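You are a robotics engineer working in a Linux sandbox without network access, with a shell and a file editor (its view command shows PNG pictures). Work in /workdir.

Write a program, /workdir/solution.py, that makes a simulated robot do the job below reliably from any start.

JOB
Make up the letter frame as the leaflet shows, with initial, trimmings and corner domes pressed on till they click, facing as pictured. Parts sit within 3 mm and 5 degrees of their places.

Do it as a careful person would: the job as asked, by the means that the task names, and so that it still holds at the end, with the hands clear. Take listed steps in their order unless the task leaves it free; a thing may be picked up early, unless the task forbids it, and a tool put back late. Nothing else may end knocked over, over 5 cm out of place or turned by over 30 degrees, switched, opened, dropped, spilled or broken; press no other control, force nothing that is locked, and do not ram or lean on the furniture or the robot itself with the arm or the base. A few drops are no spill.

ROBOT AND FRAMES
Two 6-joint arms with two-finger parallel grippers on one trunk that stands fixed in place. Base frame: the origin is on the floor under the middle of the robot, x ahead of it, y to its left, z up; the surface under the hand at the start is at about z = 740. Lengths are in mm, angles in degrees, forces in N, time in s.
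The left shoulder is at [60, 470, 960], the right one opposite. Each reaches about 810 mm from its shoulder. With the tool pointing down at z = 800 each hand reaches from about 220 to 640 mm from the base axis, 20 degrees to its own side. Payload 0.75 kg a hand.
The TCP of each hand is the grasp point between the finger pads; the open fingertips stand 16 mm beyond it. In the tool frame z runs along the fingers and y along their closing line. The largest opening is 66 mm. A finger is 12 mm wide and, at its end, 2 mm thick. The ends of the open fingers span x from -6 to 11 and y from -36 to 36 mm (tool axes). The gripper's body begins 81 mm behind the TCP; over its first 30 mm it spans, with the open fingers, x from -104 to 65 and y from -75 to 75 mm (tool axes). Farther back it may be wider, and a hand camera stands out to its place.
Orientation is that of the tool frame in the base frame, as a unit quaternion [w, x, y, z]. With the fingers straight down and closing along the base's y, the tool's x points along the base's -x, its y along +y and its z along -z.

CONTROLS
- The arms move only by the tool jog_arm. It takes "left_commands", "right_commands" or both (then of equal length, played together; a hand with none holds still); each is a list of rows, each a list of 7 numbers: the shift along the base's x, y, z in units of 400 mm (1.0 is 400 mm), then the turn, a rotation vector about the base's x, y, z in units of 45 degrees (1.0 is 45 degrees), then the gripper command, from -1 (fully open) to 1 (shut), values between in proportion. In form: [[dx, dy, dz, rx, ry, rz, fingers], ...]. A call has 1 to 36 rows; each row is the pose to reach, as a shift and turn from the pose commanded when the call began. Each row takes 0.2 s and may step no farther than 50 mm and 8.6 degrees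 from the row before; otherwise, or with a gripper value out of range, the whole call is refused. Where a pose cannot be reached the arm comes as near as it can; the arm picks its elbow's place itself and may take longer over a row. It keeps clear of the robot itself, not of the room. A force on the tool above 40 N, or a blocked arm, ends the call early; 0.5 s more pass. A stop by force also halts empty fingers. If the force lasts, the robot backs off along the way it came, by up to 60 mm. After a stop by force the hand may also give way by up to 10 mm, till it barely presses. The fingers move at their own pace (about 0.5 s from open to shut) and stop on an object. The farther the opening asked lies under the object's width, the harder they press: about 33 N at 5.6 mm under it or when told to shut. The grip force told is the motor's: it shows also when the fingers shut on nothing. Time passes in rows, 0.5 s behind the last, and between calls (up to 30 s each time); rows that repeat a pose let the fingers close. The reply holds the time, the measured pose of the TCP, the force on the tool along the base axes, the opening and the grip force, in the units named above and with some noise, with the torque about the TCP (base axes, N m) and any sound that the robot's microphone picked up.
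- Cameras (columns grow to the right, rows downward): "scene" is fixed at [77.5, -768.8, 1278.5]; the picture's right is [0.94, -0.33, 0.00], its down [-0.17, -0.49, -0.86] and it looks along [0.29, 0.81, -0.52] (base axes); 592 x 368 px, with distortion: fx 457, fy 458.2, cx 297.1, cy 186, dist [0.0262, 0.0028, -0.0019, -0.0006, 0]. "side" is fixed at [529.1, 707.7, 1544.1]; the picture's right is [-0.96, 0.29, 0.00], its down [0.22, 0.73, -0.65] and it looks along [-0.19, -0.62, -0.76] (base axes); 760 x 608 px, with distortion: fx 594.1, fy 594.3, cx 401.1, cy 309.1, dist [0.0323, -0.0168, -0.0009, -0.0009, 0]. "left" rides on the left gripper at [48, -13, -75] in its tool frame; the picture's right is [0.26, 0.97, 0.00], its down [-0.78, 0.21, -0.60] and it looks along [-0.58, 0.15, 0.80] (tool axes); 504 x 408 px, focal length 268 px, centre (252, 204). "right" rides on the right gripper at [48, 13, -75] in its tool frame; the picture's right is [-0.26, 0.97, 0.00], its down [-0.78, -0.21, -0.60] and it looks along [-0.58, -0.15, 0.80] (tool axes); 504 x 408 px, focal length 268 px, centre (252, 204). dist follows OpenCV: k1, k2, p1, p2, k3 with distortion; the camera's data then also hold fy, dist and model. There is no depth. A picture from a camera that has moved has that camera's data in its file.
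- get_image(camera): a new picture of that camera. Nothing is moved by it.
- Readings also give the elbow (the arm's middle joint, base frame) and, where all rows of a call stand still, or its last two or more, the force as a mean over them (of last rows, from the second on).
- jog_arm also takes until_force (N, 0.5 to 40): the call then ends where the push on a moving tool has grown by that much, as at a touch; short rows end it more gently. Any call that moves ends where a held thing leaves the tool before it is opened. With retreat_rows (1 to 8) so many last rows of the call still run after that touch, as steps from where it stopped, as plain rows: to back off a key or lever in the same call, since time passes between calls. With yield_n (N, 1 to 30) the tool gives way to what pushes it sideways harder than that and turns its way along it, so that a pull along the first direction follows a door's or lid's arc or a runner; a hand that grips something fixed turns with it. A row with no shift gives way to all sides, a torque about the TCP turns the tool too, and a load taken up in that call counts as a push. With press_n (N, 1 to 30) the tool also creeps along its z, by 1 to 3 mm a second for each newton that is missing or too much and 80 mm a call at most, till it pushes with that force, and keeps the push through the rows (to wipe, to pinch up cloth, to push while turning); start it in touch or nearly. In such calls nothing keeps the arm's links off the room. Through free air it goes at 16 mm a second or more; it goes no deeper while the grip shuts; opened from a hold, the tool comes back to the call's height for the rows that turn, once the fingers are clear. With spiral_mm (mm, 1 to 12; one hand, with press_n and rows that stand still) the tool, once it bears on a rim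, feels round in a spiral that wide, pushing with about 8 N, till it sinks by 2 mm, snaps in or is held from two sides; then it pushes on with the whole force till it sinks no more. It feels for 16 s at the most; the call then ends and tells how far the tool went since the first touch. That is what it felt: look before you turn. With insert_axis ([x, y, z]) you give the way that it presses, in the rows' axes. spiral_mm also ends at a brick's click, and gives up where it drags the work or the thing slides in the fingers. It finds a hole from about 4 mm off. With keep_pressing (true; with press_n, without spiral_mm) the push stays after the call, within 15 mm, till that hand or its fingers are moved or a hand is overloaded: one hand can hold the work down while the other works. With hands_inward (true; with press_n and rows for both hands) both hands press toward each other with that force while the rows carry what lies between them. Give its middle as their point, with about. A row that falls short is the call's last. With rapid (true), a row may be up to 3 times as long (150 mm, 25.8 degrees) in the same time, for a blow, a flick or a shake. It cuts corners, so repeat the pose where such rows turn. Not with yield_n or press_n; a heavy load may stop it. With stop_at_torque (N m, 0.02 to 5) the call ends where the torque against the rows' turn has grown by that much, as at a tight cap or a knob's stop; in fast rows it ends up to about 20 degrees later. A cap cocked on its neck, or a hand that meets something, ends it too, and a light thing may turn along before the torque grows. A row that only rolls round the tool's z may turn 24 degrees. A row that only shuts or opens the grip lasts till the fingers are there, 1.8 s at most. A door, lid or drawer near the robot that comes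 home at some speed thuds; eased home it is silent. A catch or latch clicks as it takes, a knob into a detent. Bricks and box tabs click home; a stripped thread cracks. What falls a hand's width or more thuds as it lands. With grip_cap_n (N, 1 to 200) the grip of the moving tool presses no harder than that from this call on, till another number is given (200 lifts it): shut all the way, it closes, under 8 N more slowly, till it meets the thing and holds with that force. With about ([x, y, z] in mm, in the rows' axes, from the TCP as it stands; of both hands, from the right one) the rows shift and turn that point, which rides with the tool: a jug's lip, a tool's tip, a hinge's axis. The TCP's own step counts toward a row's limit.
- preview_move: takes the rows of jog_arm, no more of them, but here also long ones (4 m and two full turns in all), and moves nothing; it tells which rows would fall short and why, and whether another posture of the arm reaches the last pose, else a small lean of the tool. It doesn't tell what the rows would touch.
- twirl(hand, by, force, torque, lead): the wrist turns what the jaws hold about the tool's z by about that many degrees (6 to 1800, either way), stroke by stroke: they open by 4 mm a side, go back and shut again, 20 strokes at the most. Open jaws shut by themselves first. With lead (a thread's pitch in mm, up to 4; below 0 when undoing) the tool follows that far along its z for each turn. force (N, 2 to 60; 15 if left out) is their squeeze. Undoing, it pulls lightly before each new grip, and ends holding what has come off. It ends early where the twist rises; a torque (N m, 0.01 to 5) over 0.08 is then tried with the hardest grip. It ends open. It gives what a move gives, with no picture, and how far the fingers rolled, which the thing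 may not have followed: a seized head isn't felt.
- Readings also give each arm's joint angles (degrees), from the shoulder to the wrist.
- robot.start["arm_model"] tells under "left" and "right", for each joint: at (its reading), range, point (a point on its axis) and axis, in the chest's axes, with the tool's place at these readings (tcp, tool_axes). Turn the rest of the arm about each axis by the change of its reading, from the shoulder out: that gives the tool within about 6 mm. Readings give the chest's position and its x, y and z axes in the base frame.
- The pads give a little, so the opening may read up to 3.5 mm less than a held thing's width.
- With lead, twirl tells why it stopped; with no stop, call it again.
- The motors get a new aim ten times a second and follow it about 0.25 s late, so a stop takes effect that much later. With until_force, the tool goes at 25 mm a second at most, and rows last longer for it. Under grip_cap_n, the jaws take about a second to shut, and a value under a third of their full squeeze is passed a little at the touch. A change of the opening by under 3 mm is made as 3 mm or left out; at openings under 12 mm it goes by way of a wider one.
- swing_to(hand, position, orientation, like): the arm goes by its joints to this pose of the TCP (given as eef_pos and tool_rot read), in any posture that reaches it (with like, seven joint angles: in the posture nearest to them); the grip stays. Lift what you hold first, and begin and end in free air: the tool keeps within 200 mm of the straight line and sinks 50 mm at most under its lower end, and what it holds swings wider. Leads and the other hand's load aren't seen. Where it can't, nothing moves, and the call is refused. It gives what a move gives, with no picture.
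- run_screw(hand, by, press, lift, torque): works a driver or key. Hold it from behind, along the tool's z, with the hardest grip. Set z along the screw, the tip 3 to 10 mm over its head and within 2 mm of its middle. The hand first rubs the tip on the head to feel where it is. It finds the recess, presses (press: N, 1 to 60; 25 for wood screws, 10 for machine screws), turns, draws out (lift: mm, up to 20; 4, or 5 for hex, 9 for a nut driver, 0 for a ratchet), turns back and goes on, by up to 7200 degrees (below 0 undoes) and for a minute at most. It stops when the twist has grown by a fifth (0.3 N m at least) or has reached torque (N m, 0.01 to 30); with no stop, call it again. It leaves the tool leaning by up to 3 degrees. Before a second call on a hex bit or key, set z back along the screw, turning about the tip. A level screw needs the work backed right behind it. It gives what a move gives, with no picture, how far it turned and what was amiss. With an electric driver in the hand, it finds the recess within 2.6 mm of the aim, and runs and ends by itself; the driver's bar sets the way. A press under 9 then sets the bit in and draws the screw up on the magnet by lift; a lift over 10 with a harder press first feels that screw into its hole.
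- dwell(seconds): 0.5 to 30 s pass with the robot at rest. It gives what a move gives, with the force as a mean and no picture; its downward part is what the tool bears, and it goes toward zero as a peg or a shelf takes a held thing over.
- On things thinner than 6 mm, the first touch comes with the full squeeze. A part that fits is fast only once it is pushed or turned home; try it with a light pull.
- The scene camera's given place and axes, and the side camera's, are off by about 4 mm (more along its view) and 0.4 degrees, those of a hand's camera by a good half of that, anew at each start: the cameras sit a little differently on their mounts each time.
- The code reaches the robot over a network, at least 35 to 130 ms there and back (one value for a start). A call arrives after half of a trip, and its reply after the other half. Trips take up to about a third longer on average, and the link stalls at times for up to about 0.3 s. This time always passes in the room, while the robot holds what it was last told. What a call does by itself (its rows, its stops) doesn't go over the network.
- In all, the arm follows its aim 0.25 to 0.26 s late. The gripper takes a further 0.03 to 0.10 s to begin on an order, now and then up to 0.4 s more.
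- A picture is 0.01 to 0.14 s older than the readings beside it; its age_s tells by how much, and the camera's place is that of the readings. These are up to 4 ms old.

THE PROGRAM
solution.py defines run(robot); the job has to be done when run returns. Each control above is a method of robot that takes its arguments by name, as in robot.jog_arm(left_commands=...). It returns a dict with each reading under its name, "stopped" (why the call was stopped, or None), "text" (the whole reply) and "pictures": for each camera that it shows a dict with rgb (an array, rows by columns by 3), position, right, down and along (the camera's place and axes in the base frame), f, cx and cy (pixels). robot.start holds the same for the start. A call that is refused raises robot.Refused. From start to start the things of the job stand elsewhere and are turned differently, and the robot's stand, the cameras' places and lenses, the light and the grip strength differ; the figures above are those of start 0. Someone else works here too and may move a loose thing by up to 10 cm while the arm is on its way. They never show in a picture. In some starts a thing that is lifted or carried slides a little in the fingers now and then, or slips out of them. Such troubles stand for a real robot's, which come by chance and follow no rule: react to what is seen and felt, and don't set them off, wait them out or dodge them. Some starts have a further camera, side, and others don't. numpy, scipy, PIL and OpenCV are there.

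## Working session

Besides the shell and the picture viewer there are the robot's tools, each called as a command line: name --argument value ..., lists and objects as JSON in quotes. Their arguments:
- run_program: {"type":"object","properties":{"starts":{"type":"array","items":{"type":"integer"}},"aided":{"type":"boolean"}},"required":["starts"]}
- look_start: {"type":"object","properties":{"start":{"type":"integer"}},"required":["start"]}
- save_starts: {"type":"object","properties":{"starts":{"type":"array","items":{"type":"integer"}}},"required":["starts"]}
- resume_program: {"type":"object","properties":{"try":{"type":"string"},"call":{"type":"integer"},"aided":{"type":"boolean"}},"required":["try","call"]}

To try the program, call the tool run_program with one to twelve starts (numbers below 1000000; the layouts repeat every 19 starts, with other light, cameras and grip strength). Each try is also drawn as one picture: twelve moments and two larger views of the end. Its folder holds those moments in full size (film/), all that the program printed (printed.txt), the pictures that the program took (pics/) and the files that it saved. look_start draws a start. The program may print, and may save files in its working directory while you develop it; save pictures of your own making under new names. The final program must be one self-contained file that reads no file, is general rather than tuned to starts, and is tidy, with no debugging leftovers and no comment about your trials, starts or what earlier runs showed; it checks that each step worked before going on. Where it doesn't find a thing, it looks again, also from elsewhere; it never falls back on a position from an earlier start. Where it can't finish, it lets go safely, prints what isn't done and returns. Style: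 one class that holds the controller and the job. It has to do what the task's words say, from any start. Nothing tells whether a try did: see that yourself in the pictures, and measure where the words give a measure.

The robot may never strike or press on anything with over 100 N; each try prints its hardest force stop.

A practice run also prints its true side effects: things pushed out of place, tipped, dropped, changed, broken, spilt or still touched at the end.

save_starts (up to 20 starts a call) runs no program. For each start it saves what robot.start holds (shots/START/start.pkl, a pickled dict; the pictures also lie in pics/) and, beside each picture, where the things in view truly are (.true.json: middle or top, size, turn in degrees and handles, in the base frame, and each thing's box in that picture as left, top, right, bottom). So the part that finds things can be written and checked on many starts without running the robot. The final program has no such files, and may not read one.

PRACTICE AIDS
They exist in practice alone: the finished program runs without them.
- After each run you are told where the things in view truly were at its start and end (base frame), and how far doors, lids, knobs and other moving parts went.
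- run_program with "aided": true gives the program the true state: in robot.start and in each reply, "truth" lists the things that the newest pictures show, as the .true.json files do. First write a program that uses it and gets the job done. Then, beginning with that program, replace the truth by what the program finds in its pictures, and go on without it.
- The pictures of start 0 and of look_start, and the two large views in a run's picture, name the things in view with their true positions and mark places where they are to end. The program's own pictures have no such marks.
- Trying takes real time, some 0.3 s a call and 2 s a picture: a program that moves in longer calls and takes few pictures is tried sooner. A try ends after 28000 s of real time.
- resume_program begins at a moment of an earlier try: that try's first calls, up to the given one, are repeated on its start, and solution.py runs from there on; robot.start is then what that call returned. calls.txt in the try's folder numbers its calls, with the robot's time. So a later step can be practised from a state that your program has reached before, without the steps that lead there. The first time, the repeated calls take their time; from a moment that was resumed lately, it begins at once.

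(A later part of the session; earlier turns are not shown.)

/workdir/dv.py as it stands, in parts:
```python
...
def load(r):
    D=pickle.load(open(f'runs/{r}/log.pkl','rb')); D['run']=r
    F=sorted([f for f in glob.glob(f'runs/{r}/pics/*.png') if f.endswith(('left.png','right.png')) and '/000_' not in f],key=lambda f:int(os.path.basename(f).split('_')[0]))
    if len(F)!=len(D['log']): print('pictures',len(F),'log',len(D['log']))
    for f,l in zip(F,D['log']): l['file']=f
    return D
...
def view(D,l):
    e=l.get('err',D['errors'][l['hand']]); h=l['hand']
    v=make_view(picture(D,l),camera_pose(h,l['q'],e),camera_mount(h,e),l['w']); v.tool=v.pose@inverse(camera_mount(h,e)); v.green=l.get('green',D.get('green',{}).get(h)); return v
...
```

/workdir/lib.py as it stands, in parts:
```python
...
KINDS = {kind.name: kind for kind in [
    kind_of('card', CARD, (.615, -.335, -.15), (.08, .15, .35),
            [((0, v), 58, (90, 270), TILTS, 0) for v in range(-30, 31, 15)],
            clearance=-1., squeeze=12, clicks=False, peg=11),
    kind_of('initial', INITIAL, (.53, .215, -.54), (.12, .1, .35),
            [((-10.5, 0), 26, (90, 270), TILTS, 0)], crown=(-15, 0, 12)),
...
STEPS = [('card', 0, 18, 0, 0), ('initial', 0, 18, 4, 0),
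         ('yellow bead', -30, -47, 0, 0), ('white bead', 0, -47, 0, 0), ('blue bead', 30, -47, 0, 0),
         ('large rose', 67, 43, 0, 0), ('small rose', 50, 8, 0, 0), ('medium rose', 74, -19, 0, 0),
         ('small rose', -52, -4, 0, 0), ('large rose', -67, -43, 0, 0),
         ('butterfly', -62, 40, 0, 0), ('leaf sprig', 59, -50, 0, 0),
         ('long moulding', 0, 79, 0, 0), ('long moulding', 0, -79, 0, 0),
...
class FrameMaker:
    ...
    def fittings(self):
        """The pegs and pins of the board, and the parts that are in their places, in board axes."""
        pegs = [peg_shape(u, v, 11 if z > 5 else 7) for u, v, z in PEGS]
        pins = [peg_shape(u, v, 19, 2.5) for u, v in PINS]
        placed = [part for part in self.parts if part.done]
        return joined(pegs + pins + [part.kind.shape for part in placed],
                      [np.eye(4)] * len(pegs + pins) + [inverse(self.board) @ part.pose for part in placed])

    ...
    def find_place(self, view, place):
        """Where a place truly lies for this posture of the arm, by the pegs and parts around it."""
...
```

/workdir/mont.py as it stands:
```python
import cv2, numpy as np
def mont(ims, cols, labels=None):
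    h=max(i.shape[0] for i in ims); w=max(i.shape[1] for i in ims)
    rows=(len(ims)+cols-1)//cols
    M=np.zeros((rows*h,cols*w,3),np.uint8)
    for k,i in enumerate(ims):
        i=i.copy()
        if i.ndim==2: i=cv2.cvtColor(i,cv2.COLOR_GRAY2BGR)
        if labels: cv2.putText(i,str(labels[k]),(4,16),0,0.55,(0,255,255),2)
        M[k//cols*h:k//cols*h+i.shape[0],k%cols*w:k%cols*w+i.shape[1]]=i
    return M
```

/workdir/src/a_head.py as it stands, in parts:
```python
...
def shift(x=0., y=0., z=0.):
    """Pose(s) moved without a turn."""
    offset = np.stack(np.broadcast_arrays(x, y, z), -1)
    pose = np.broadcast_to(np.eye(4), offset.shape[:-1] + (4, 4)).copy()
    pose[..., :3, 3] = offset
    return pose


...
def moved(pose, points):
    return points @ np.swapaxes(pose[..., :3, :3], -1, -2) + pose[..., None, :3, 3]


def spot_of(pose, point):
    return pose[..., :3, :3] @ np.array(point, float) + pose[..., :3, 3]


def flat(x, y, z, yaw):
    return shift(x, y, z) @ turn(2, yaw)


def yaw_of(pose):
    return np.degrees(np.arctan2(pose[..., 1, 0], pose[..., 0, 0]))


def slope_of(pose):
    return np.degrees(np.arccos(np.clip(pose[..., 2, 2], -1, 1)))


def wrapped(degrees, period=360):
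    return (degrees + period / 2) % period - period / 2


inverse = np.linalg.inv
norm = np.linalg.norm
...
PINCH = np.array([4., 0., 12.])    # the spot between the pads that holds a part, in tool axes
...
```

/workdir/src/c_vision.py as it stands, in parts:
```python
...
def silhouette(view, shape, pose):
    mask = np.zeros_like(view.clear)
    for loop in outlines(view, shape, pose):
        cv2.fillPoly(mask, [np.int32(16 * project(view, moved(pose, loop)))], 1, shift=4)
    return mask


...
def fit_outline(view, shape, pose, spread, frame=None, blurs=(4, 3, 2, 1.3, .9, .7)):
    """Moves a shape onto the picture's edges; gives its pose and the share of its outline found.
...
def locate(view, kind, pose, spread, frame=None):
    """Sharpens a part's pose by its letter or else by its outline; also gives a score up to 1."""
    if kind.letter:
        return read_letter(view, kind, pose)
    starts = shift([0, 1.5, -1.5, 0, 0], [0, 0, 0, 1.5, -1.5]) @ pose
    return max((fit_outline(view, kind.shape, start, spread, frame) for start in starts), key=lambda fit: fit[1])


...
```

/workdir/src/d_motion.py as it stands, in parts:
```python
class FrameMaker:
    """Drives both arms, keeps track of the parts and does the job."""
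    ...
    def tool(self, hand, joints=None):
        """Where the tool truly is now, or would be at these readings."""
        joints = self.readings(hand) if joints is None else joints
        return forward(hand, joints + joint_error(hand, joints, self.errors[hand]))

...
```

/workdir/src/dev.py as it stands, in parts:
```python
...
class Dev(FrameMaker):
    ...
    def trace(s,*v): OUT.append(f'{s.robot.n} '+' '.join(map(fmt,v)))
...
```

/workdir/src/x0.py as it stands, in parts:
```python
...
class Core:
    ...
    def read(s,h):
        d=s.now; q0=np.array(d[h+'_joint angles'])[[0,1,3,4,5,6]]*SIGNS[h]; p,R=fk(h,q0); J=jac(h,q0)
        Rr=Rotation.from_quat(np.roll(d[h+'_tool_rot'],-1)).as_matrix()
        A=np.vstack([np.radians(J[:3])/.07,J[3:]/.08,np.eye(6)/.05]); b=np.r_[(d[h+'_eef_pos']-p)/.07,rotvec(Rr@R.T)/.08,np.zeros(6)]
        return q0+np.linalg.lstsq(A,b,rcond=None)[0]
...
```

```bash
cd /workdir; cat > tru.py <<'E'
from dv import *
NAME={'mount card':'card','dotted initial':'initial'}
def tname(x): return NAME.get(x['name'],x['name'])
def true_board(D):
    """fit from all parts that sit in place in any picture"""
    B=D['board']; seen={}
    for l in D['log']:
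        for x in l['truth'] or []:
            for k,(n,u,v,z,y) in enumerate(STEPS):
                if tname(x)==n and x['tilt']==0 and abs(x['foot_top_z'][0]-748-z)<.6 and norm(np.array(x['centre'][:2])-spot_of(B,(u,v,0))[:2])<7: seen[k]=x['centre'][:2]
    K=sorted(seen); P=np.array([STEPS[k][1:3] for k in K],float); Q=np.array([seen[k] for k in K])
    f=lambda p:(moved(flat(p[0],p[1],748,p[2]),np.c_[P,0*P[:,0]])[:,:2]-Q).ravel()
    r=least_squares(f,[B[0,3],B[1,3],yaw_of(B)],loss='soft_l1',f_scale=.5)
    return flat(r.x[0],r.x[1],748,r.x[2]),r.fun.reshape(-1,2),K
E
cat > t42.py <<'E'
from tru import *
for r in ['020_start33','020_start38']:
    D=load(r); L=D['log']; B,res,K=true_board(D); print(r,B[:3,3],yaw_of(B),D['board'][:3,3],yaw_of(D['board']),res.std())
    b=FrameMaker.__new__(FrameMaker); b.board=D['board']; b.trace=lambda *a:0
    for l in L:
        if l['tag']!='aim_held': continue
        k=KINDS[l['held'][0]]; v=view(D,l); est=v.tool@l['held'][1]
        c=[x for x in l['truth'] if tname(x)==k.name and norm(np.array(x['centre'])-est[:3,3])<25]
        if not c: continue
        x=c[0]
        step=min([s for s in STEPS if s[0]==k.name],key=lambda s:norm(spot_of(b.board,(s[1],s[2],0))[:2]-est[:2,3])); place=flat(*step[1:])
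        b.parts=[Record(kind=KINDS[n],pose=p,done=d) for n,p,d in l['parts']]
        v.clear[cv2.dilate(silhouette(v,k.shape,est),np.ones((9,9)))>0]=0
        goal=b.find_place(v,place)
        mid=spot_of(est,(0,0,k.corners[:,2].max()/2))
        # true part - true peg vs estimated
        t=np.array(x['centre'])-(B@place)[:3,3]; e=mid-goal[:3,3]
        s=v.tool[:2,1]/norm(v.tool[:2,1]); a=s[::-1]*[1,-1]
        d=t-e
        print(l['n'],f'{k.name:15}',l['hand'][0],'tilt',round(180-slope_of(v.tool)),'true-est along %.1f across %.1f up %.1f'%(d[:2]@a,d[:2]@s,d[2]),'| yaw %.1f'%wrapped(x['yaw']-yaw_of(B)-(yaw_of(est)-yaw_of(goal@inverse(place))),k.period or 360),'tilt',x['tilt'],'%.1f'%slope_of(est), '| a.z %.1f'%(a@v.tool[:2,2]))
E
python3 t42.py
```

```text
020_start33 [538.07  19.83 748.  ] -90.02118134549198 [535.03  15.66 748.07] -90.50029778726675 1.6328775622743297
228 card            l tilt 35 true-est along 0.4 across 0.5 up 0.6 | yaw 0.2 tilt 2 1.0 | a.z 0.6
303 initial         l tilt 40 true-est along 0.5 across -1.3 up 0.4 | yaw 0.4 tilt 1 1.3 | a.z 0.6
755 large rose      r tilt 31 true-est along 0.5 across -0.2 up 0.1 | yaw -0.2 tilt 1 1.1 | a.z 0.5
812 small rose      r tilt 26 true-est along 2.3 across -0.0 up -1.6 | yaw -0.2 tilt 1 1.1 | a.z 0.4
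835 small rose      r tilt 24 true-est along 1.6 across 0.7 up -1.1 | yaw -0.2 tilt 1 0.5 | a.z 0.4
859 small rose      r tilt 24 true-est along 1.2 across -0.4 up -1.1 | yaw -0.1 tilt 2 0.8 | a.z 0.4
936 medium rose     r tilt 15 true-est along -0.0 across -1.4 up 0.9 | yaw 5.1 tilt 1 1.1 | a.z 0.3
1051 small rose      l tilt 21 true-est along -0.1 across 0.0 up -0.7 | yaw 3.2 tilt 1 1.1 | a.z 0.4
1092 large rose      r tilt 36 true-est along -2.1 across 1.5 up 2.1 | yaw 3.0 tilt 1 0.9 | a.z 0.6
1116 large rose      r tilt 34 true-est along -2.3 across 0.7 up 1.5 | yaw 2.7 tilt 0 0.5 | a.z 0.6
1351 leaf sprig      l tilt 50 true-est along 10.4 across 0.7 up -0.3 | yaw -0.0 tilt 1 0.9 | a.z 0.8
1391 long moulding   l tilt 37 true-est along 0.6 across 1.3 up 0.5 | yaw 0.5 tilt 13 13.0 | a.z 0.6
1432 long moulding   l tilt 6 true-est along -0.7 across -0.8 up 1.6 | yaw 0.2 tilt 1 1.4 | a.z -0.1
1484 short moulding  l tilt 11 true-est along 2.3 across 0.2 up 0.8 | yaw 0.1 tilt 1 1.4 | a.z 0.2
1578 short moulding  r tilt 20 true-est along -1.5 across 0.9 up 0.1 | yaw -0.5 tilt 1 0.8 | a.z 0.3
1660 corner dome     l tilt 26 true-est along 1.3 across 0.2 up -1.1 | yaw 177.0 tilt 1 1.1 | a.z 0.4
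1742 corner dome     r tilt 30 true-est along 1.9 across -0.6 up -1.4 | yaw -95.5 tilt 1 0.5 | a.z 0.5
1766 corner dome     r tilt 28 true-est along 0.8 across 0.3 up 0.2 | yaw -97.2 tilt 11 1.2 | a.z 0.5
1789 corner dome     r tilt 29 true-est along 1.6 across -0.4 up 0.8 | yaw -97.4 tilt 11 1.0 | a.z 0.5
1830 corner dome     r tilt 30 true-est along 1.3 across -0.3 up -2.2 | yaw -94.4 tilt 1 0.5 | a.z 0.5
1843 corner dome     r tilt 29 true-est along 0.8 across -0.5 up -1.9 | yaw -94.3 tilt 4 1.1 | a.z 0.5
1854 corner dome     r tilt 29 true-est along -0.3 across -0.3 up -1.0 | yaw -95.1 tilt 8 1.2 | a.z 0.5
1923 corner dome     r tilt 41 true-est along 0.6 across -1.0 up -1.3 | yaw -95.0 tilt 1 0.8 | a.z 0.6
1988 corner dome     r tilt 1 true-est along -0.7 across -0.2 up -0.5 | yaw -90.2 tilt 1 0.9 | a.z -0.0
020_start38 [438.24  70.35 748.  ] -89.8154075878347 [436.62  68.52 747.93] -90.06944731900481 0.41666019475504873
237 card            l tilt 5 true-est along -1.9 across -1.2 up 6.2 | yaw 0.8 tilt 13 0.3 | a.z 0.1
275 initial         l tilt 0 true-est along 0.1 across 0.1 up 1.4 | yaw -0.3 tilt 0 0.4 | a.z 0.0
580 large rose      r tilt 26 true-est along 0.3 across 0.1 up -0.1 | yaw 13.7 tilt 1 1.1 | a.z 0.4
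629 small rose      r tilt 16 true-est along -0.2 across -0.3 up -0.4 | yaw -0.3 tilt 1 1.2 | a.z 0.3
673 small rose      r tilt 16 true-est along -0.2 across -0.6 up 0.2 | yaw -1.1 tilt 1 1.1 | a.z 0.3
709 small rose      r tilt 16 true-est along 0.0 across -0.0 up -0.2 | yaw -0.1 tilt 1 1.1 | a.z 0.3
744 small rose      r tilt 16 true-est along -0.5 across 0.1 up -0.0 | yaw -1.2 tilt 1 1.1 | a.z 0.3
792 medium rose     r tilt 11 true-est along -0.1 across -0.9 up -0.0 | yaw 0.3 tilt 2 1.4 | a.z -0.2
880 small rose      l tilt 0 true-est along 0.8 across 0.2 up -0.1 | yaw 2.7 tilt 0 0.2 | a.z -0.0
932 large rose      r tilt 36 true-est along -0.8 across 0.8 up 0.6 | yaw -0.3 tilt 1 1.1 | a.z 0.6
1087 leaf sprig      l tilt 16 true-est along 10.4 across -0.4 up -0.6 | yaw -4.2 tilt 1 1.1 | a.z 0.3
1135 long moulding   l tilt 11 true-est along 0.8 across -0.4 up 1.4 | yaw -0.1 tilt 1 1.3 | a.z -0.2
1184 long moulding   l tilt 6 true-est along -1.4 across -0.3 up 1.6 | yaw 0.3 tilt 1 1.1 | a.z -0.1
1204 long moulding   l tilt 5 true-est along -1.8 across -0.3 up 1.5 | yaw 0.3 tilt 1 0.1 | a.z -0.1
1250 short moulding  l tilt 4 true-est along 3.0 across 0.2 up 1.4 | yaw -0.2 tilt 2 1.3 | a.z -0.1
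1262 short moulding  l tilt 5 true-est along 3.2 across 0.1 up 1.0 | yaw 0.0 tilt 0 0.0 | a.z -0.1
1276 short moulding  l tilt 5 true-est along 3.3 across -0.6 up 1.2 | yaw -0.1 tilt 0 0.3 | a.z -0.1
1288 short moulding  l tilt 5 true-est along 3.5 across -0.7 up 1.0 | yaw -0.0 tilt 1 0.2 | a.z -0.1
1311 short moulding  l tilt 5 true-est along 3.7 across -0.1 up 1.1 | yaw 0.8 tilt 0 0.2 | a.z -0.1
1324 short moulding  l tilt 5 true-est along 4.0 across -0.4 up 1.2 | yaw 0.7 tilt 0 0.2 | a.z -0.1
1336 short moulding  l tilt 5 true-est along 3.3 across -0.9 up 1.6 | yaw 0.9 tilt 0 0.1 | a.z -0.1
1385 short moulding  l tilt 21 true-est along -0.2 across -0.2 up 4.8 | yaw 0.1 tilt 5 5.0 | a.z -0.4
1440 corner dome     l tilt 29 true-est along 1.1 across 0.2 up -0.4 | yaw -97.9 tilt 1 0.9 | a.z 0.5
1509 corner dome     r tilt 21 true-est along -2.0 across -1.0 up 1.0 | yaw -99.3 tilt 1 0.9 | a.z 0.4
1528 corner dome     r tilt 19 true-est along -0.9 across -0.3 up 3.6 | yaw -99.3 tilt 4 1.2 | a.z 0.3
1581 corner dome     r tilt 21 true-est along -1.3 across -0.9 up -0.7 | yaw -99.4 tilt 1 1.0 | a.z 0.4
1595 corner dome     r tilt 19 true-est along -0.1 across -0.0 up 2.9 | yaw -99.1 tilt 2 0.7 | a.z 0.3
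1647 corner dome     r tilt 21 true-est along -1.8 across 0.0 up -1.6 | yaw -97.3 tilt 0 1.0 | a.z 0.4
1691 corner dome     r tilt 21 true-est along -1.7 across 0.1 up -0.4 | yaw -97.2 tilt 1 1.0 | a.z 0.4
1706 corner dome     r tilt 19 true-est along -1.4 across -0.2 up 2.8 | yaw -97.4 tilt 2 0.9 | a.z 0.3
1751 corner dome     r tilt 21 true-est along -1.5 across 0.2 up 0.2 | yaw -100.4 tilt 1 1.1 | a.z 0.4
1898 corner dome     r tilt 40 true-est along 0.5 across -0.4 up -2.5 | yaw -101.6 tilt 1 1.0 | a.z 0.6
1941 corner dome     r tilt 41 true-est along 0.7 across -0.4 up -1.0 | yaw -96.6 tilt 1 0.9 | a.z 0.7
2008 corner dome     r tilt 6 true-est along -0.1 across -0.3 up -0.6 | yaw -99.6 tilt 1 1.3 | a.z -0.1
```

```bash
cd /workdir; cat src/e13.py; cat src/e10.py | head -30; cat > t43.py <<'E'
from tru import *
for r in ['019_start19','019_start21','020_start33','020_start38']:
    D=load(r); L=D['log']; dy=None
    for i,l in enumerate(L):
        if l['tag']=='aim_held' and 'rose' in l['held'][0] and L[i-1]['tag']=='pick_up':
            o=[]
            for m in L[i-2:i+1]:
                v=view(D,m); c=[x for x in m['truth'] if x['name']==l['held'][0]]
                x=min(c,key=lambda x:norm(np.array(x['centre'])-spot_of(v.tool,PINCH)))
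                y=np.degrees(np.arctan2(v.tool[1,1],v.tool[0,1]))-90
                o.append(round(float(wrapped(y-x['yaw'],180)),1))
            print(r,l['n'],l['held'][0],o,l['w'])
        if l['tag']=='pick_up' and l['held'] is None and 'rose' in l['name'] and i+1<len(L) and L[i-1]['tag']=='pick_up' and L[i+1]['tag']=='inspect':
            o=[]
            for m in L[i-1:i+1]:
                v=view(D,m); c=[x for x in m['truth'] if x['name']==l['name']]
                x=min(c,key=lambda x:norm(np.array(x['centre'])-spot_of(v.tool,PINCH)))
                y=np.degrees(np.arctan2(v.tool[1,1],v.tool[0,1]))-90
                o.append(round(float(wrapped(y-x['yaw'],180)),1))
            print(r,l['n'],l['name'],o,l['w'],'regrip')
E
python3 t43.py
```

```text
def run(robot):
    b=Dev(robot); s=b
    try:
        s.parts = [Record(kind=KINDS[name], pose=None, done=False, regrips=0) for name, *_ in STEPS]
        s.prepare(); s.survey(); seen=set()
        for part in s.parts[5:12]:
            k=part.kind; s.tag=k.name; s.trace('=====',k.name); first=k.name not in seen; seen.add(k.name); k.squeeze=10 if first else 16
            if not s.inspect(part): continue
            if first:
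                s.press_home(part,range(6,37,5)); s.inspect(part)
            grips=s.grips_for(part); rel=s.relief(part); c={h:s.grip_costs(h,grips,part.pose,rel,14) for h in HANDS}
            move=s.best_move(grips,c,c); h=move.hand; s.trace('tilt',180-slope_of(move.grip))
            if not s.pick_up(part,move): continue
            s.trace('force',s.now[h+'_gripper_force'])
            held=s.held; s.rise(h,30); v=s.look(h); seen2,sc=s.seen_in_fingers(v); s.trace('lifted',sc,(seen2-held.seen)[:3,3],s.now[h+'_gripper_width'])
            tool=part.pose@inverse(held.pose); s.lower_onto(h,shift(z=1.5)@tool,held.pose[:3,3])
            s.bear_down(h,held.pose[:3,3],[(f,np.inf) for f in (3,5,7,9,11,14,17)],700); s.look(h); s.held=None
            for cap in (14,18,22,26,30,200):
                s.play(h,[s.aim[h]]*3,move.width+8); s.play(h,[s.aim[h]]*8,0,grip_cap_n=cap); s.trace('cap',cap,s.now[h+'_gripper_width'],s.now[h+'_gripper_force'])
                if 'crack' in s.now['text']: break
            s.let_go(h,move.width+10)
    except Exception: traceback.print_exc()
    finally: b.save(); print('calls',b.robot.n,'pictures',len(b.log),'cpu',round(time.process_time()))
def run(robot):
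    b=Dev(robot)
    try:
        b.tag='cal'; b.prepare(); b.report()
        rng=np.random.default_rng(int(abs(b.board[0,3]*1000)))
        T={}
        def add():
            for t in b.truth or []: T[(t['name'],round(t['centre'][0]/10),round(t['centre'][1]/10))]=t
        b.truth=robot.start['truth']; add(); cx,cy=b.board[:2,3]
        for h,x,y in(('left',-110,330),('left',-20,330),('left',-170,120),('left',-200,-40),('right',-210,-60),('right',-150,-290),('right',-50,-290)):
            b.tag='survey'; b.travel(h,shift(max(cx+x,260),cy+y,900)@pointing(-15*SIDE[h],0)); b.look(h); add()
            if (h,y)==('left',-40): b.park(h)
        D=[t for t in T.values() if t['name']=='corner dome']; yaw=D[0]['yaw']; c=np.mean([t['centre'] for t in D],0)
        tray=flat(c[0],c[1],744,yaw)@inverse(flat(332.5,-254,744,-97)); print(len(D),c,yaw)
        b.right_limit=min(t['centre'][1] for t in T.values())-60
        P=dict(large0=(411,-234),large1=(284,-277),small0=(358,-169),small1=(456,-356),medium=(337,-342),medium2=(337,-342),sprig=(480,-188),sprig2=(480,-188),fly=(462,-298),fly2=(462,-298),white=(417,-177),blue=(291,-219),yellow=(343,-284))
        for name,p in P.items():
            p=moved(tray,np.array([[*p,744.]]))[0]; k=0; a0=rng.uniform(0,360)
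            n=2 if name in('white','blue','yellow') else 4
            for i in range(n):
                for tr in range(40):
                    hd=wrapped(a0+360/n*i+rng.normal()*(10+3*tr)); t=rng.choice([0,0,10,20,30,40]); back=rng.uniform(-12,5)
                    pose=shift(*p)@shift(z=30+tip_drop(t))@turn(2,hd)@shift(x=back-t*.3)@pointing(0,t); W=moved(pose,hand_points('right',66))
                    if strain(backward('right',pose))<3 and b.past_leaflet(W).max()<25 and (W[:,2]>b.floor_for_travel(W)-22).all(): break
                else: continue
                b.tag=name; b.travel('right',pose,66); b.look('right')
        b.park('right')
    except Exception: traceback.print_exc()
    finally: b.save()
019_start21 402 small rose [-0.8, -1.0] 21.8 regrip
019_start21 421 large rose [48.9, 49.0] 27.2 regrip
020_start33 755 large rose [-31.1, -31.2, -30.7] 27.3
020_start33 812 small rose [-40.7, -41.1, -40.9] 21.0
020_start33 907 medium rose [-10.7, -7.2] 0.0 regrip
020_start33 936 medium rose [-20.4, -19.7, -20.2] 23.3
020_start33 991 small rose [-1.3, -1.1] 21.4 regrip
020_start33 1051 small rose [49.4, 49.6, 49.8] 21.0
020_start33 1092 large rose [-41.0, -42.2, -41.9] 26.9
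020_start38 580 large rose [0.1, -0.2, -14.6] 26.9
020_start38 629 small rose [-20.2, -20.0, -19.8] 21.1
020_start38 673 small rose [-19.9, -19.0, -19.7] 21.1
020_start38 709 small rose [-20.2, -19.4, -19.9] 21.1
020_start38 744 small rose [-20.3, -20.3, -20.1] 21.1
020_start38 792 medium rose [9.9, 10.0, 10.2] 23.4
020_start38 833 small rose [9.9, 10.1] 21.1 regrip
020_start38 880 small rose [10.7, 10.6, 10.1] 21.1
020_start38 932 large rose [-29.8, -30.2, -30.6] 27.3
```

```bash
cd /workdir; cat > t43.py <<'E'
from tru import *
for r in ['019_start19','019_start21','020_start33','020_start38']:
    D=load(r); L=D['log']; dy=None
    for i,l in enumerate(L):
        if l['tag']=='pick_up' and L[i-1]['tag']=='pick_up' and 'rose' not in l['name'] and i+1<len(L):
            o=[]; seq=L[i-1:i+1]; j=i+1
            while j<len(L) and L[j]['tag']=='aim_held' and len(seq)<5: seq.append(L[j]); j+=1
            for m in seq:
                v=view(D,m); c=[x for x in m['truth'] if tname(x)==l['name']]
                if not c: continue
                x=min(c,key=lambda x:norm(np.array(x['centre'])-spot_of(v.tool,PINCH)))
                y=np.degrees(np.arctan2(v.tool[1,1],v.tool[0,1]))-90
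                o.append((round(float(wrapped(y-x['yaw'],180)),1),x['tilt']))
            if o: print(r[4:],l['n'],l['name'],' '.join(f'{a}/{b}' for a,b in o),l['w'])
E
python3 t43.py
```

```text
start19 613 leaf sprig -0.0/0 0.8/0 14.0
start33 181 card 89.2/0 89.1/0 57.5
start33 224 card 89.6/0 89.6/1 89.0/2 57.5
start33 264 initial 89.0/0 88.5/0 25.0
start33 298 initial 89.4/0 -85.7/0 -85.5/1 27.3
start33 1301 leaf sprig -0.6/0 -2.0/1 14.1
start33 1346 leaf sprig -0.1/0 -0.3/0 -0.5/1 13.7
start33 1386 long moulding -0.7/0 -0.5/0 -0.5/13 21.0
start33 1427 long moulding -0.2/0 -0.7/0 -0.8/1 21.0
start33 1480 short moulding -1.0/0 -1.0/0 -0.7/1 21.0
start33 1513 short moulding -0.4/0 -0.4/0 21.0
start33 1573 short moulding -0.7/0 -0.4/0 -0.3/1 21.0
start33 1620 corner dome -68.5/0 -67.2/0 14.9
start33 1656 corner dome 2.3/0 2.3/0 2.3/1 14.9
start33 1737 corner dome 44.7/0 44.5/0 44.9/1 46.6/11 46.8/11 15.1
start33 1825 corner dome 42.1/0 42.1/0 43.9/1 43.8/4 44.6/8 14.9
start33 1918 corner dome 34.0/0 34.1/0 34.4/1 15.1
start33 1983 corner dome 89.2/0 89.4/0 89.7/1 15.1
start38 168 card -89.7/0 -89.8/0 57.7
start38 233 card -89.9/12 89.8/12 89.2/13 56.2
start38 271 initial 89.8/0 -88.9/0 -88.5/0 25.4
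start38 1043 leaf sprig -0.2/0 -0.0/0 14.0
start38 1083 leaf sprig -0.4/0 4.5/0 3.9/1 14.0
start38 1131 long moulding -0.0/0 -0.1/0 -0.3/1 21.1
start38 1179 long moulding 0.4/0 -0.8/0 -0.2/1 0.0/1 21.1
start38 1245 short moulding 0.4/0 0.5/0 0.4/2 0.1/0 0.2/0 21.1
start38 1380 short moulding 0.3/0 -0.3/0 0.1/5 21.1
start38 1436 corner dome 28.3/0 28.0/0 27.5/1 15.2
start38 1504 corner dome 50.0/0 49.8/0 49.2/1 49.0/4 14.8
start38 1576 corner dome 48.3/0 49.3/0 49.2/1 48.9/2 14.8
start38 1642 corner dome 46.1/0 46.5/0 47.5/0 14.8
start38 1686 corner dome 47.9/0 46.9/0 47.0/1 47.2/2 15.2
start38 1746 corner dome 51.0/0 50.0/0 50.0/1 14.8
start38 1893 corner dome 22.8/0 22.9/0 21.8/1 15.2
start38 1935 corner dome 16.8/0 16.6/0 16.3/1 14.8
start38 2004 corner dome -51.9/0 -51.5/0 -50.8/1 15.2
```

```bash
cd /workdir; cat > t44.py <<'E'
from tru import *
import re
R={}
for r in ['020_start33','020_start38']:
    D=load(r); L=D['log']; B,res,K=true_board(D)
    T=open(f'runs/{r}/trace.txt').read()
    b=FrameMaker.__new__(FrameMaker); b.board=D['board']; b.trace=lambda *a:0
    for i,l in enumerate(L):
        if l['tag']!='aim_held' or L[i-1]['tag']!='pick_up': continue
        k=KINDS[l['held'][0]]; v=view(D,l); est=v.tool@l['held'][1]
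        if k.name=='leaf sprig' or l['n'] in (237,1647,1898,1830,1509,1581,1691,1751): continue
        c=[x for x in l['truth'] if tname(x)==k.name and norm(np.array(x['centre'])-est[:3,3])<25]
        if not c: continue
        x=c[0]; va,vs=view(D,L[i-2]),view(D,L[i-1])
        rise=float(re.search(rf"\n{L[i-1]['n']} shut (\S+)",T)[1])
        p0=min([p for n,p,d in L[i-2]['parts'] if n==k.name and p is not None],key=lambda p:norm(p[:3,3]-va.tool[:3,3]))
        turning=3 if k.period else .01
        pose=locate(va,k,p0,[3,3,.3,.3,.3,turning])[0]; pose=flat(*pose[:2,3],p0[2,3],yaw_of(pose))
        pose=locate(va,k,shift(z=rise)@pose,[2,2,.01,.01,.01,turning])[0]
        tool=vs.tool; spot=np.array([-10.5,0,0]) if k.name=='initial' else np.zeros(3)
        if 'moulding' in k.name: spot=np.array([(inverse(pose)@tool)[0,3],0,0])
        cen=tool@shift(y=-spot_of(inverse(tool)@pose,spot)[1])@inverse(tool)@pose
        V={'log':l['held'][1],'above':inverse(tool)@cen,'shutflat':inverse(tool)@locate(vs,k,cen,[1.5,1.5,.01,.01,.01,turning])[0]}
        step=min([s for s in STEPS if s[0]==k.name],key=lambda s:norm(spot_of(b.board,(s[1],s[2],0))[:2]-est[:2,3])); place=flat(*step[1:])
        b.parts=[Record(kind=KINDS[n],pose=p,done=d) for n,p,d in l['parts']]
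        v.clear[cv2.dilate(silhouette(v,k.shape,est),np.ones((9,9)))>0]=0
        S={'scene':b.find_place(v,place),'kin':b.board@place}
        S['flat']=fit_outline(v,b.fittings(),b.board,[1.5,1.5,.01,.01,.01,.3],b.board@place,(3,2,1.3,.9,.7))[0]@place
        S['z']=fit_outline(v,b.fittings(),b.board,[1.5,1.5,1,.01,.01,.3],b.board@place,(3,2,1.3,.9,.7))[0]@place
        t=np.array(x['centre'])-(B@place)[:3,3]
        s=v.tool[:2,1]/norm(v.tool[:2,1]); a=s[::-1]*[1,-1]
        ray=est[:3,3]-v.pose[:3,3]; th=np.arctan2(ray[:2]@a,-ray[2])
        o=''
        for kv,h in V.items():
            for ks,g in S.items():
                e=spot_of(v.tool@h,(0,0,k.corners[:,2].max()/2))-g[:3,3]; d=t-e
                al,ac,up=d[:2]@a,d[:2]@s,d[2]
                R.setdefault((kv,ks),[]).append((al,ac,up,al+up*np.tan(th)))
                if ks=='scene': o+=f' | {kv} {al:4.1f} {ac:4.1f} {up:4.1f} >{al+up*np.tan(th):4.1f}'
        print(l['n'],f'{k.name:15}',l['hand'][0],round(np.degrees(th)),o)
for k,v in R.items(): v=np.array(v); print(k,'mean',v.mean(0),'rms',np.sqrt((v**2).mean(0)))
E
python3 t44.py
```

```text
228 card            l 67  | log  0.4  0.5  0.6 > 1.9 | above  2.8  0.4  0.3 > 3.6 | shutflat  0.8  0.6  0.3 > 1.6
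303 initial         l 62  | log  0.5 -1.3  0.4 > 1.4 | above  1.5 -0.7 -1.3 >-0.9 | shutflat  2.7 -0.0 -1.3 > 0.2
755 large rose      r 54  | log  0.5 -0.2  0.1 > 0.6 | above  1.5 -0.4 -0.7 > 0.6 | shutflat  1.5 -0.3 -0.7 > 0.6
812 small rose      r 49  | log  2.3 -0.0 -1.6 > 0.5 | above  2.6  0.0 -1.2 > 1.1 | shutflat  1.9  0.0 -1.2 > 0.5
936 medium rose     r 40  | log -0.0 -1.4  0.9 > 0.7 | above  0.6 -0.7 -0.2 > 0.4 | shutflat  0.9 -1.3 -0.2 > 0.8
1051 small rose      l 45  | log -0.1  0.0 -0.7 >-0.7 | above  0.6  0.2 -0.1 > 0.5 | shutflat -0.6  0.1 -0.2 >-0.8
1092 large rose      r 57  | log -2.1  1.5  2.1 > 1.2 | above  0.3  1.3  1.0 > 1.9 | shutflat -0.6  1.4  1.0 > 1.0
1391 long moulding   l 72  | log  0.6  1.3  0.5 > 2.2 | above  1.5  1.2 -0.2 > 0.9 | shutflat  1.3  1.8 -0.1 > 1.1
1432 long moulding   l 7  | log -0.7 -0.8  1.6 >-0.5 | above -0.3 -0.6  0.7 >-0.2 | shutflat  0.3 -0.7  0.7 > 0.4
1484 short moulding  l 35  | log  2.3  0.2  0.8 > 2.9 | above  0.8  0.3 -0.9 > 0.2 | shutflat  2.5  0.7 -0.9 > 1.9
1578 short moulding  r 37  | log -1.5  0.9  0.1 >-1.4 | above  0.4  0.8 -1.0 >-0.4 | shutflat  1.1  0.7 -1.0 > 0.3
1660 corner dome     l 49  | log  1.3  0.2 -1.1 >-0.0 | above  1.7  0.2 -1.1 > 0.4 | shutflat  1.3  0.2 -1.1 >-0.0
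1742 corner dome     r 53  | log  1.9 -0.6 -1.4 > 0.1 | above  1.3 -0.5 -1.4 >-0.5 | shutflat  1.9 -0.6 -1.4 > 0.1
1923 corner dome     r 63  | log  0.6 -1.0 -1.3 >-1.8 | above  1.3 -0.9 -1.3 >-1.2 | shutflat  0.7 -1.0 -1.3 >-1.8
1988 corner dome     r 25  | log -0.7 -0.2 -0.5 >-1.0 | above -0.1 -0.2 -1.2 >-0.7 | shutflat -0.5 -0.3 -1.2 >-1.0
275 initial         l 26  | log  0.1  0.1  1.4 > 0.8 | above  1.2  0.5  0.6 > 1.5 | shutflat  0.2  0.2  0.6 > 0.5
580 large rose      r 49  | log  0.3  0.1 -0.1 > 0.1 | above  1.6  0.2 -0.8 > 0.7 | shutflat  1.0  0.2 -0.8 > 0.1
629 small rose      r 40  | log -0.2 -0.3 -0.4 >-0.5 | above  0.2 -0.2 -0.7 >-0.3 | shutflat  0.1 -0.4 -0.7 >-0.5
673 small rose      r 40  | log -0.2 -0.6  0.2 > 0.0 | above -0.7 -0.5  0.5 >-0.3 | shutflat -0.4 -0.5  0.5 >-0.0
709 small rose      r 39  | log  0.0 -0.0 -0.2 >-0.1 | above  0.7  0.1 -0.2 > 0.6 | shutflat  0.0  0.0 -0.2 >-0.1
744 small rose      r 40  | log -0.5  0.1 -0.0 >-0.6 | above -0.1  0.1 -0.1 >-0.2 | shutflat -0.5  0.1 -0.1 >-0.6
792 medium rose     r 15  | log -0.1 -0.9 -0.0 >-0.1 | above  0.4 -0.9 -1.2 > 0.1 | shutflat  0.2 -0.9 -1.2 >-0.1
880 small rose      l 26  | log  0.8  0.2 -0.1 > 0.8 | above  1.3 -0.4 -0.1 > 1.3 | shutflat  0.8  0.3 -0.1 > 0.7
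932 large rose      r 58  | log -0.8  0.8  0.6 > 0.1 | above  0.8  0.8 -0.2 > 0.4 | shutflat  0.4  0.8 -0.2 > 0.0
1135 long moulding   l 2  | log  0.8 -0.4  1.4 > 0.9 | above  0.3 -0.1 -0.4 > 0.2 | shutflat  4.5  0.1 -0.5 > 4.5
1184 long moulding   l 21  | log -1.4 -0.3  1.6 >-0.8 | above  1.6 -0.2 -0.3 > 1.5 | shutflat  2.1  0.2 -0.4 > 1.9
1250 short moulding  l 19  | log  3.0  0.2  1.4 > 3.5 | above  0.4  0.3 -0.9 > 0.1 | shutflat  2.8  0.9 -0.9 > 2.5
1385 short moulding  l 16  | log -0.2 -0.2  4.8 > 1.2 | above  1.0  0.1  2.7 > 1.8 | shutflat  2.4  0.5  2.8 > 3.2
1440 corner dome     l 52  | log  1.1  0.2 -0.4 > 0.6 | above  2.7  0.2 -0.1 > 2.5 | shutflat  0.8  0.1 -0.1 > 0.7
1941 corner dome     r 63  | log  0.7 -0.4 -1.0 >-1.2 | above  0.8 -0.2 -1.0 >-1.2 | shutflat  0.8 -0.4 -1.0 >-1.2
2008 corner dome     r 20  | log -0.1 -0.3 -0.6 >-0.3 | above -0.5 -0.1 -1.0 >-0.8 | shutflat  0.0 -0.3 -1.0 >-0.3
('log', 'scene') mean [ 0.28 -0.09  0.3   0.33] rms [1.14 0.65 1.29 1.23]
('log', 'kin') mean [-0.13 -0.06  0.12 -0.27] rms [1.17 0.49 1.   1.37]
('log', 'flat') mean [ 0.16 -0.09  0.12  0.02] rms [1.09 0.63 1.   1.17]
('log', 'z') mean [ 0.24 -0.11  0.22  0.16] rms [1.08 0.68 1.36 1.27]
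('above', 'scene') mean [ 0.91  0.   -0.38  0.44] rms [1.26 0.55 0.94 1.16]
('above', 'kin') mean [ 0.5   0.03 -0.57 -0.17] rms [0.93 0.46 0.81 1.1 ]
('above', 'flat') mean [ 0.79  0.01 -0.57  0.12] rms [1.21 0.53 0.81 1.05]
('above', 'z') mean [ 0.86 -0.01 -0.46  0.26] rms [1.24 0.58 1.02 1.18]
('shutflat', 'scene') mean [ 0.97  0.07 -0.38  0.51] rms [1.52 0.66 0.94 1.37]
('shutflat', 'kin') mean [ 0.56  0.1  -0.57 -0.09] rms [1.43 0.57 0.81 1.51]
('shutflat', 'flat') mean [ 0.85  0.07 -0.57  0.2 ] rms [1.46 0.65 0.81 1.28]
('shutflat', 'z') mean [ 0.93  0.05 -0.46  0.33] rms [1.5  0.69 1.02 1.41]
```

```bash
cd /workdir; sed -i "s/if ks=='scene': o+=f' | {kv} /if kv=='above': o+=f' | {ks} /; s/shift(z=rise)@pose/shift(z=rise-.55)@pose/" t44.py; sed -i "s/        t=np.array(x\['centre'\])-(B@place)\[:3,3\]/        del S['z']; S['half']=(S['flat']+S['kin'])\/2\n&/" t44.py; python3 t44.py | grep -v "('log\|('shutflat"
```

```text
228 card            l 67  | scene  2.4  0.4  0.9 > 4.4 | kin  2.4  0.3  0.6 > 3.8 | flat  2.5  0.5  0.6 > 4.0 | half  2.4  0.4  0.6 > 3.9
303 initial         l 62  | scene  0.5 -0.7 -0.7 >-0.9 | kin  0.0  0.2 -1.2 >-2.3 | flat  0.6 -0.6 -1.2 >-1.7 | half  0.3 -0.2 -1.2 >-2.0
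755 large rose      r 54  | scene  1.1 -0.3 -0.1 > 0.9 | kin -0.3  0.3  0.3 > 0.1 | flat  0.6 -0.6  0.3 > 1.0 | half  0.2 -0.1  0.3 > 0.6
812 small rose      r 49  | scene  2.2  0.0 -0.7 > 1.4 | kin  0.8  0.5 -0.9 >-0.2 | flat  2.0 -0.1 -0.9 > 1.0 | half  1.4  0.2 -0.9 > 0.4
936 medium rose     r 40  | scene  0.3 -0.7  0.4 > 0.6 | kin -0.6 -0.2  0.1 >-0.5 | flat  0.4 -0.8  0.1 > 0.5 | half -0.1 -0.5  0.1 >-0.0
1051 small rose      l 45  | scene  0.3  0.2  0.4 > 0.7 | kin  0.7 -0.0 -0.3 > 0.4 | flat  0.8  0.1 -0.3 > 0.5 | half  0.8  0.0 -0.3 > 0.4
1092 large rose      r 57  | scene -0.2  1.3  1.6 > 2.2 | kin -0.3  0.8  0.2 >-0.0 | flat  0.3  1.0  0.2 > 0.6 | half  0.0  0.9  0.2 > 0.3
1391 long moulding   l 72  | scene  1.1  1.2  0.3 > 2.2 | kin  0.9  0.4  0.1 > 1.1 | flat  1.3  1.1  0.1 > 1.5 | half  1.1  0.7  0.1 > 1.3
1432 long moulding   l 7  | scene -0.8 -0.6  1.2 >-0.6 | kin -0.2  0.2  1.1 >-0.1 | flat -0.8 -0.5  1.1 >-0.6 | half -0.5 -0.1  1.1 >-0.4
1484 short moulding  l 35  | scene  0.2  0.3 -0.3 >-0.0 | kin  0.3 -0.3 -0.6 >-0.1 | flat  0.4  0.1 -0.6 > 0.0 | half  0.4 -0.1 -0.6 >-0.0
1578 short moulding  r 37  | scene -0.4  0.8 -0.5 >-0.7 | kin -0.6  0.1 -0.5 >-1.0 | flat -0.6  0.6 -0.5 >-0.9 | half -0.6  0.4 -0.5 >-0.9
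1660 corner dome     l 49  | scene  1.4  0.2 -0.6 > 0.7 | kin  0.5  0.2 -0.3 > 0.1 | flat  1.2  0.1 -0.3 > 0.8 | half  0.8  0.2 -0.3 > 0.4
1742 corner dome     r 53  | scene  0.8 -0.4 -0.9 >-0.3 | kin -0.6  0.4 -0.5 >-1.3 | flat -0.6 -0.2 -0.5 >-1.2 | half -0.6  0.1 -0.5 >-1.2
1923 corner dome     r 63  | scene  0.7 -0.9 -0.8 >-0.7 | kin -0.2 -0.1 -0.4 >-0.8 | flat  0.6 -1.0 -0.4 >-0.1 | half  0.2 -0.6 -0.4 >-0.5
1988 corner dome     r 25  | scene -0.3 -0.2 -0.7 >-0.6 | kin  0.8 -0.6  0.5 > 1.0 | flat -0.3 -0.3  0.5 >-0.0 | half  0.3 -0.4  0.5 > 0.5
275 initial         l 26  | scene  1.1  0.5  1.2 > 1.6 | kin  0.8  0.6  1.1 > 1.3 | flat  1.1  0.5  1.1 > 1.6 | half  0.9  0.6  1.1 > 1.4
580 large rose      r 49  | scene  1.2  0.2 -0.3 > 0.9 | kin  0.6  0.6 -0.9 >-0.4 | flat  1.4  0.4 -0.9 > 0.4 | half  1.0  0.5 -0.9 >-0.0
629 small rose      r 40  | scene -0.1 -0.2 -0.1 >-0.2 | kin -0.9  0.0 -0.4 >-1.2 | flat -0.2 -0.1 -0.4 >-0.5 | half -0.5 -0.0 -0.4 >-0.8
673 small rose      r 40  | scene -1.0 -0.5  1.0 >-0.1 | kin -1.8 -0.3  0.5 >-1.4 | flat -0.8 -0.2  0.5 >-0.3 | half -1.3 -0.3  0.5 >-0.9
709 small rose      r 39  | scene  0.4  0.1  0.4 > 0.7 | kin -0.6  0.3 -0.1 >-0.7 | flat  0.4  0.4 -0.1 > 0.3 | half -0.1  0.4 -0.1 >-0.2
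744 small rose      r 40  | scene -0.5  0.1  0.4 >-0.1 | kin -1.2  0.3 -0.2 >-1.3 | flat -0.3  0.4 -0.2 >-0.5 | half -0.7  0.3 -0.2 >-0.9
792 medium rose     r 15  | scene  0.3 -0.9 -0.7 > 0.1 | kin  0.2 -1.0 -0.8 >-0.0 | flat  0.4 -0.9 -0.8 > 0.2 | half  0.3 -1.0 -0.8 > 0.1
880 small rose      l 26  | scene  1.2 -0.4  0.4 > 1.4 | kin  0.9 -0.3  0.4 > 1.1 | flat  1.2 -0.4  0.4 > 1.4 | half  1.0 -0.4  0.4 > 1.3
932 large rose      r 58  | scene  0.3  0.8  0.3 > 0.8 | kin  0.0 -0.1 -0.2 >-0.3 | flat  0.5  0.8 -0.2 > 0.2 | half  0.3  0.4 -0.2 >-0.1
1135 long moulding   l 2  | scene -0.2 -0.1  0.1 >-0.2 | kin  0.1  0.2  0.5 > 0.2 | flat -0.1 -0.4  0.5 >-0.1 | half  0.0 -0.1  0.5 > 0.0
1184 long moulding   l 21  | scene  0.9 -0.2  0.2 > 1.0 | kin  0.3 -0.4  0.1 > 0.4 | flat  0.8 -0.2  0.1 > 0.9 | half  0.6 -0.3  0.1 > 0.6
1250 short moulding  l 19  | scene  0.0  0.3 -0.3 >-0.1 | kin  0.6 -0.2  0.1 > 0.7 | flat -0.1  0.5  0.1 >-0.0 | half  0.3  0.2  0.1 > 0.3
1385 short moulding  l 16  | scene  0.5  0.1  3.3 > 1.5 | kin  0.3  0.9  0.6 > 0.4 | flat -0.2  0.5  0.6 >-0.1 | half  0.0  0.7  0.6 > 0.2
1440 corner dome     l 52  | scene  2.3  0.2  0.4 > 2.8 | kin  0.6 -1.0  1.0 > 1.9 | flat  0.9 -0.2  1.0 > 2.2 | half  0.7 -0.6  1.0 > 2.0
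1941 corner dome     r 63  | scene  0.3 -0.2 -0.5 >-0.7 | kin -0.2 -0.5 -0.3 >-0.9 | flat  0.1 -0.2 -0.3 >-0.5 | half -0.1 -0.3 -0.3 >-0.7
2008 corner dome     r 20  | scene -0.6 -0.1 -0.4 >-0.8 | kin -0.6 -0.1 -0.4 >-0.7 | flat -2.1 -0.2 -0.4 >-2.2 | half -1.3 -0.1 -0.4 >-1.5
('above', 'scene') mean [0.5  0.   0.17 0.58] rms [0.98 0.54 0.87 1.33]
('above', 'kin') mean [ 0.09  0.03 -0.02 -0.02] rms [0.78 0.46 0.59 1.13]
('above', 'flat') mean [ 0.37  0.   -0.02  0.26] rms [0.96 0.53 0.58 1.18]
('above', 'half') mean [ 0.23  0.02 -0.02  0.12] rms [0.8  0.43 0.58 1.1 ]
```

```bash
cd /workdir; python3 - <<'E'
import numpy as np,collections
L=[l.split() for l in open('runs/020_start38/calls.txt')]; t=np.array([float(l[1]) for l in L]); d=np.diff(t,prepend=0)
for k in set(l[3] for l in L):
    x=d[[l[3]==k for l in L]]; print(k,len(x),x.sum().round(),np.percentile(x,[10,50,75,90,99]).round(1),x[x>3].sum().round())
E
cat plans.py why.py; ls shots | tr '\n' ' '
```

```text
swing_to 12 12.0 [0.8 0.9 0.9 1.8 1.9] 0.0
jog_arm 1513 3013.0 [1.  1.  2.  4.8 8.6] 1341.0
dwell 259 287.0 [1.1 1.1 1.1 1.1 1.2] 4.0
get_image 255 24.0 [0.1 0.1 0.1 0.1 0.2] 0.0
from inst import *
import json
B={0:(437,70),1:(490,73),2:(532,66),3:(442,70),4:(547,64),5:(541,-74),6:(439,53),7:(493,80),8:(491,22),9:(488,68),10:(484,69),11:(589,17),12:(440,-30),13:(441,-19),14:(541,14),15:(543,17),16:(537,-22),17:(495,123),18:(593,76)}
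NAME=dict(large='large rose',small='small rose',medium='medium rose',dome='corner dome',sprig='leaf sprig',fly='butterfly',white='white bead',blue='blue bead',yellow='yellow bead')
def scene(n):
    T={}
    for f in glob.glob(f'shots/{n}/pics/*.true.json'):
        j=json.load(open(f)); j=j if isinstance(j,list) else j.get('things') or list(j.values())[0]
        for t in j: T[(t['name'],*t['centre'])]=t
    M=[t for t in T.values() if t['name']=='corner dome']; c=np.mean([t['centre'] for t in M],0); tray=flat(c[0],c[1],744,M[0]['yaw'])@inverse(flat(332.5,-254,744,-97))
    b=FrameMaker.__new__(FrameMaker); b.board=flat(*B[n],748,-90); b.riser=None; b.active=None; b.parts=[]
    def add(name,pose): b.parts.append(Record(kind=KINDS[name],pose=pose,done=False,regrips=0))
    for k,(x,y,a) in REF.items(): add(NAME[k.rstrip('0123')],tray@flat(x,y,744,dict(white=300,blue=30,yellow=40).get(k,a)-97))
    for t in T.values():
        nm={'mount card':'card','dotted initial':'initial'}.get(t['name'],t['name'])
        if nm in('card','initial','long moulding','short moulding'): add(nm,flat(*t['centre'][:2],t['foot_top_z'][0],t['yaw']))
    b.tray=tray@flat(377,-259.5,744,-97); b.right_limit=moved(b.tray,TRAY_RIM.solids[0])[:,1].min()-10
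    return b
if __name__=='__main__':
  for n in map(int,sys.argv[1:]) if sys.argv[1:] else range(19):
    b=scene(n); o=f'{n:2d} '; t=time.time()
    for name,*pl in STEPS:
        place=flat(*pl); L=[p for p in b.parts if p.kind.name==name and not p.done]
        if not L: o+=' ?'+name; continue
        part=min(L,key=lambda p:norm((p.pose-b.board@place)[:2,3])); o+=' '+''.join(w[0] for w in name.split())+':'
        if name=='card': b.riser=part.pose
        for i in range(3):
            m=b.plan(part,place); tl=180-slope_of(m.grip); o+=f"{m.hand[0].upper()}{'-' if m.grip[2,0]>1e-3 else ''}{tl:.0f}"+('>' if m.rest is not None else (f'l{m.lean}' if m.lean else ''))
            if m.rest is None or m.cost>100: o+=f'({m.cost:.0f})' if m.cost>7 else ''; break
            part.pose=m.rest; part.regrips+=1
        part.done=True; part.pose=b.board@place
    print(o,f'{time.time()-t:.0f}s',flush=True)
from plans import *
def why(n,idx):
    b=scene(n)
    for i,(name,*pl) in enumerate(STEPS):
        place=flat(*pl); part=min([p for p in b.parts if p.kind.name==name and not p.done],key=lambda p:norm((p.pose-b.board@place)[:2,3]))
        if name=='card': b.riser=part.pose
        if i in idx:
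            rel=b.relief(part); g=b.grips_for(part); print(n,name,part.pose[:3,3],yaw_of(part.pose))
            for tag,pose,mg in (('take',part.pose,14),('set',b.board@place@shift(z=1.5),6)):
                for h in HANDS:
                    c=b.grip_costs(h,g,pose,rel,mg); T=pose@g.poses; J=backward(h,T); st=np.maximum(strain(J),strain(backward(h,shift(z=35)@T))); k=c.argmin(); k2=st.argmin()
                    print('  ',tag,h,f'{c.min():.0f} feasible {(c<100).sum()} tilt {180-slope_of(g.poses[k]):.0f}',J[k].round(),f'| strain only {st.min():.0f} n {(st<100).sum()} tilt {180-slope_of(g.poses[k2]):.0f}',J[k2].round())
            print('   rests',len(list(b.resting_places(part,rel))))
        part.done=True; part.pose=b.board@place
if __name__=='__main__':
    why(6,[0]); why(11,[0,1,10,11]); why(18,[5,17]); why(16,[10,11])
0 1 10 11 12 13 14 15 16 17 18 2 3 4 5 6 7 8 9 
```

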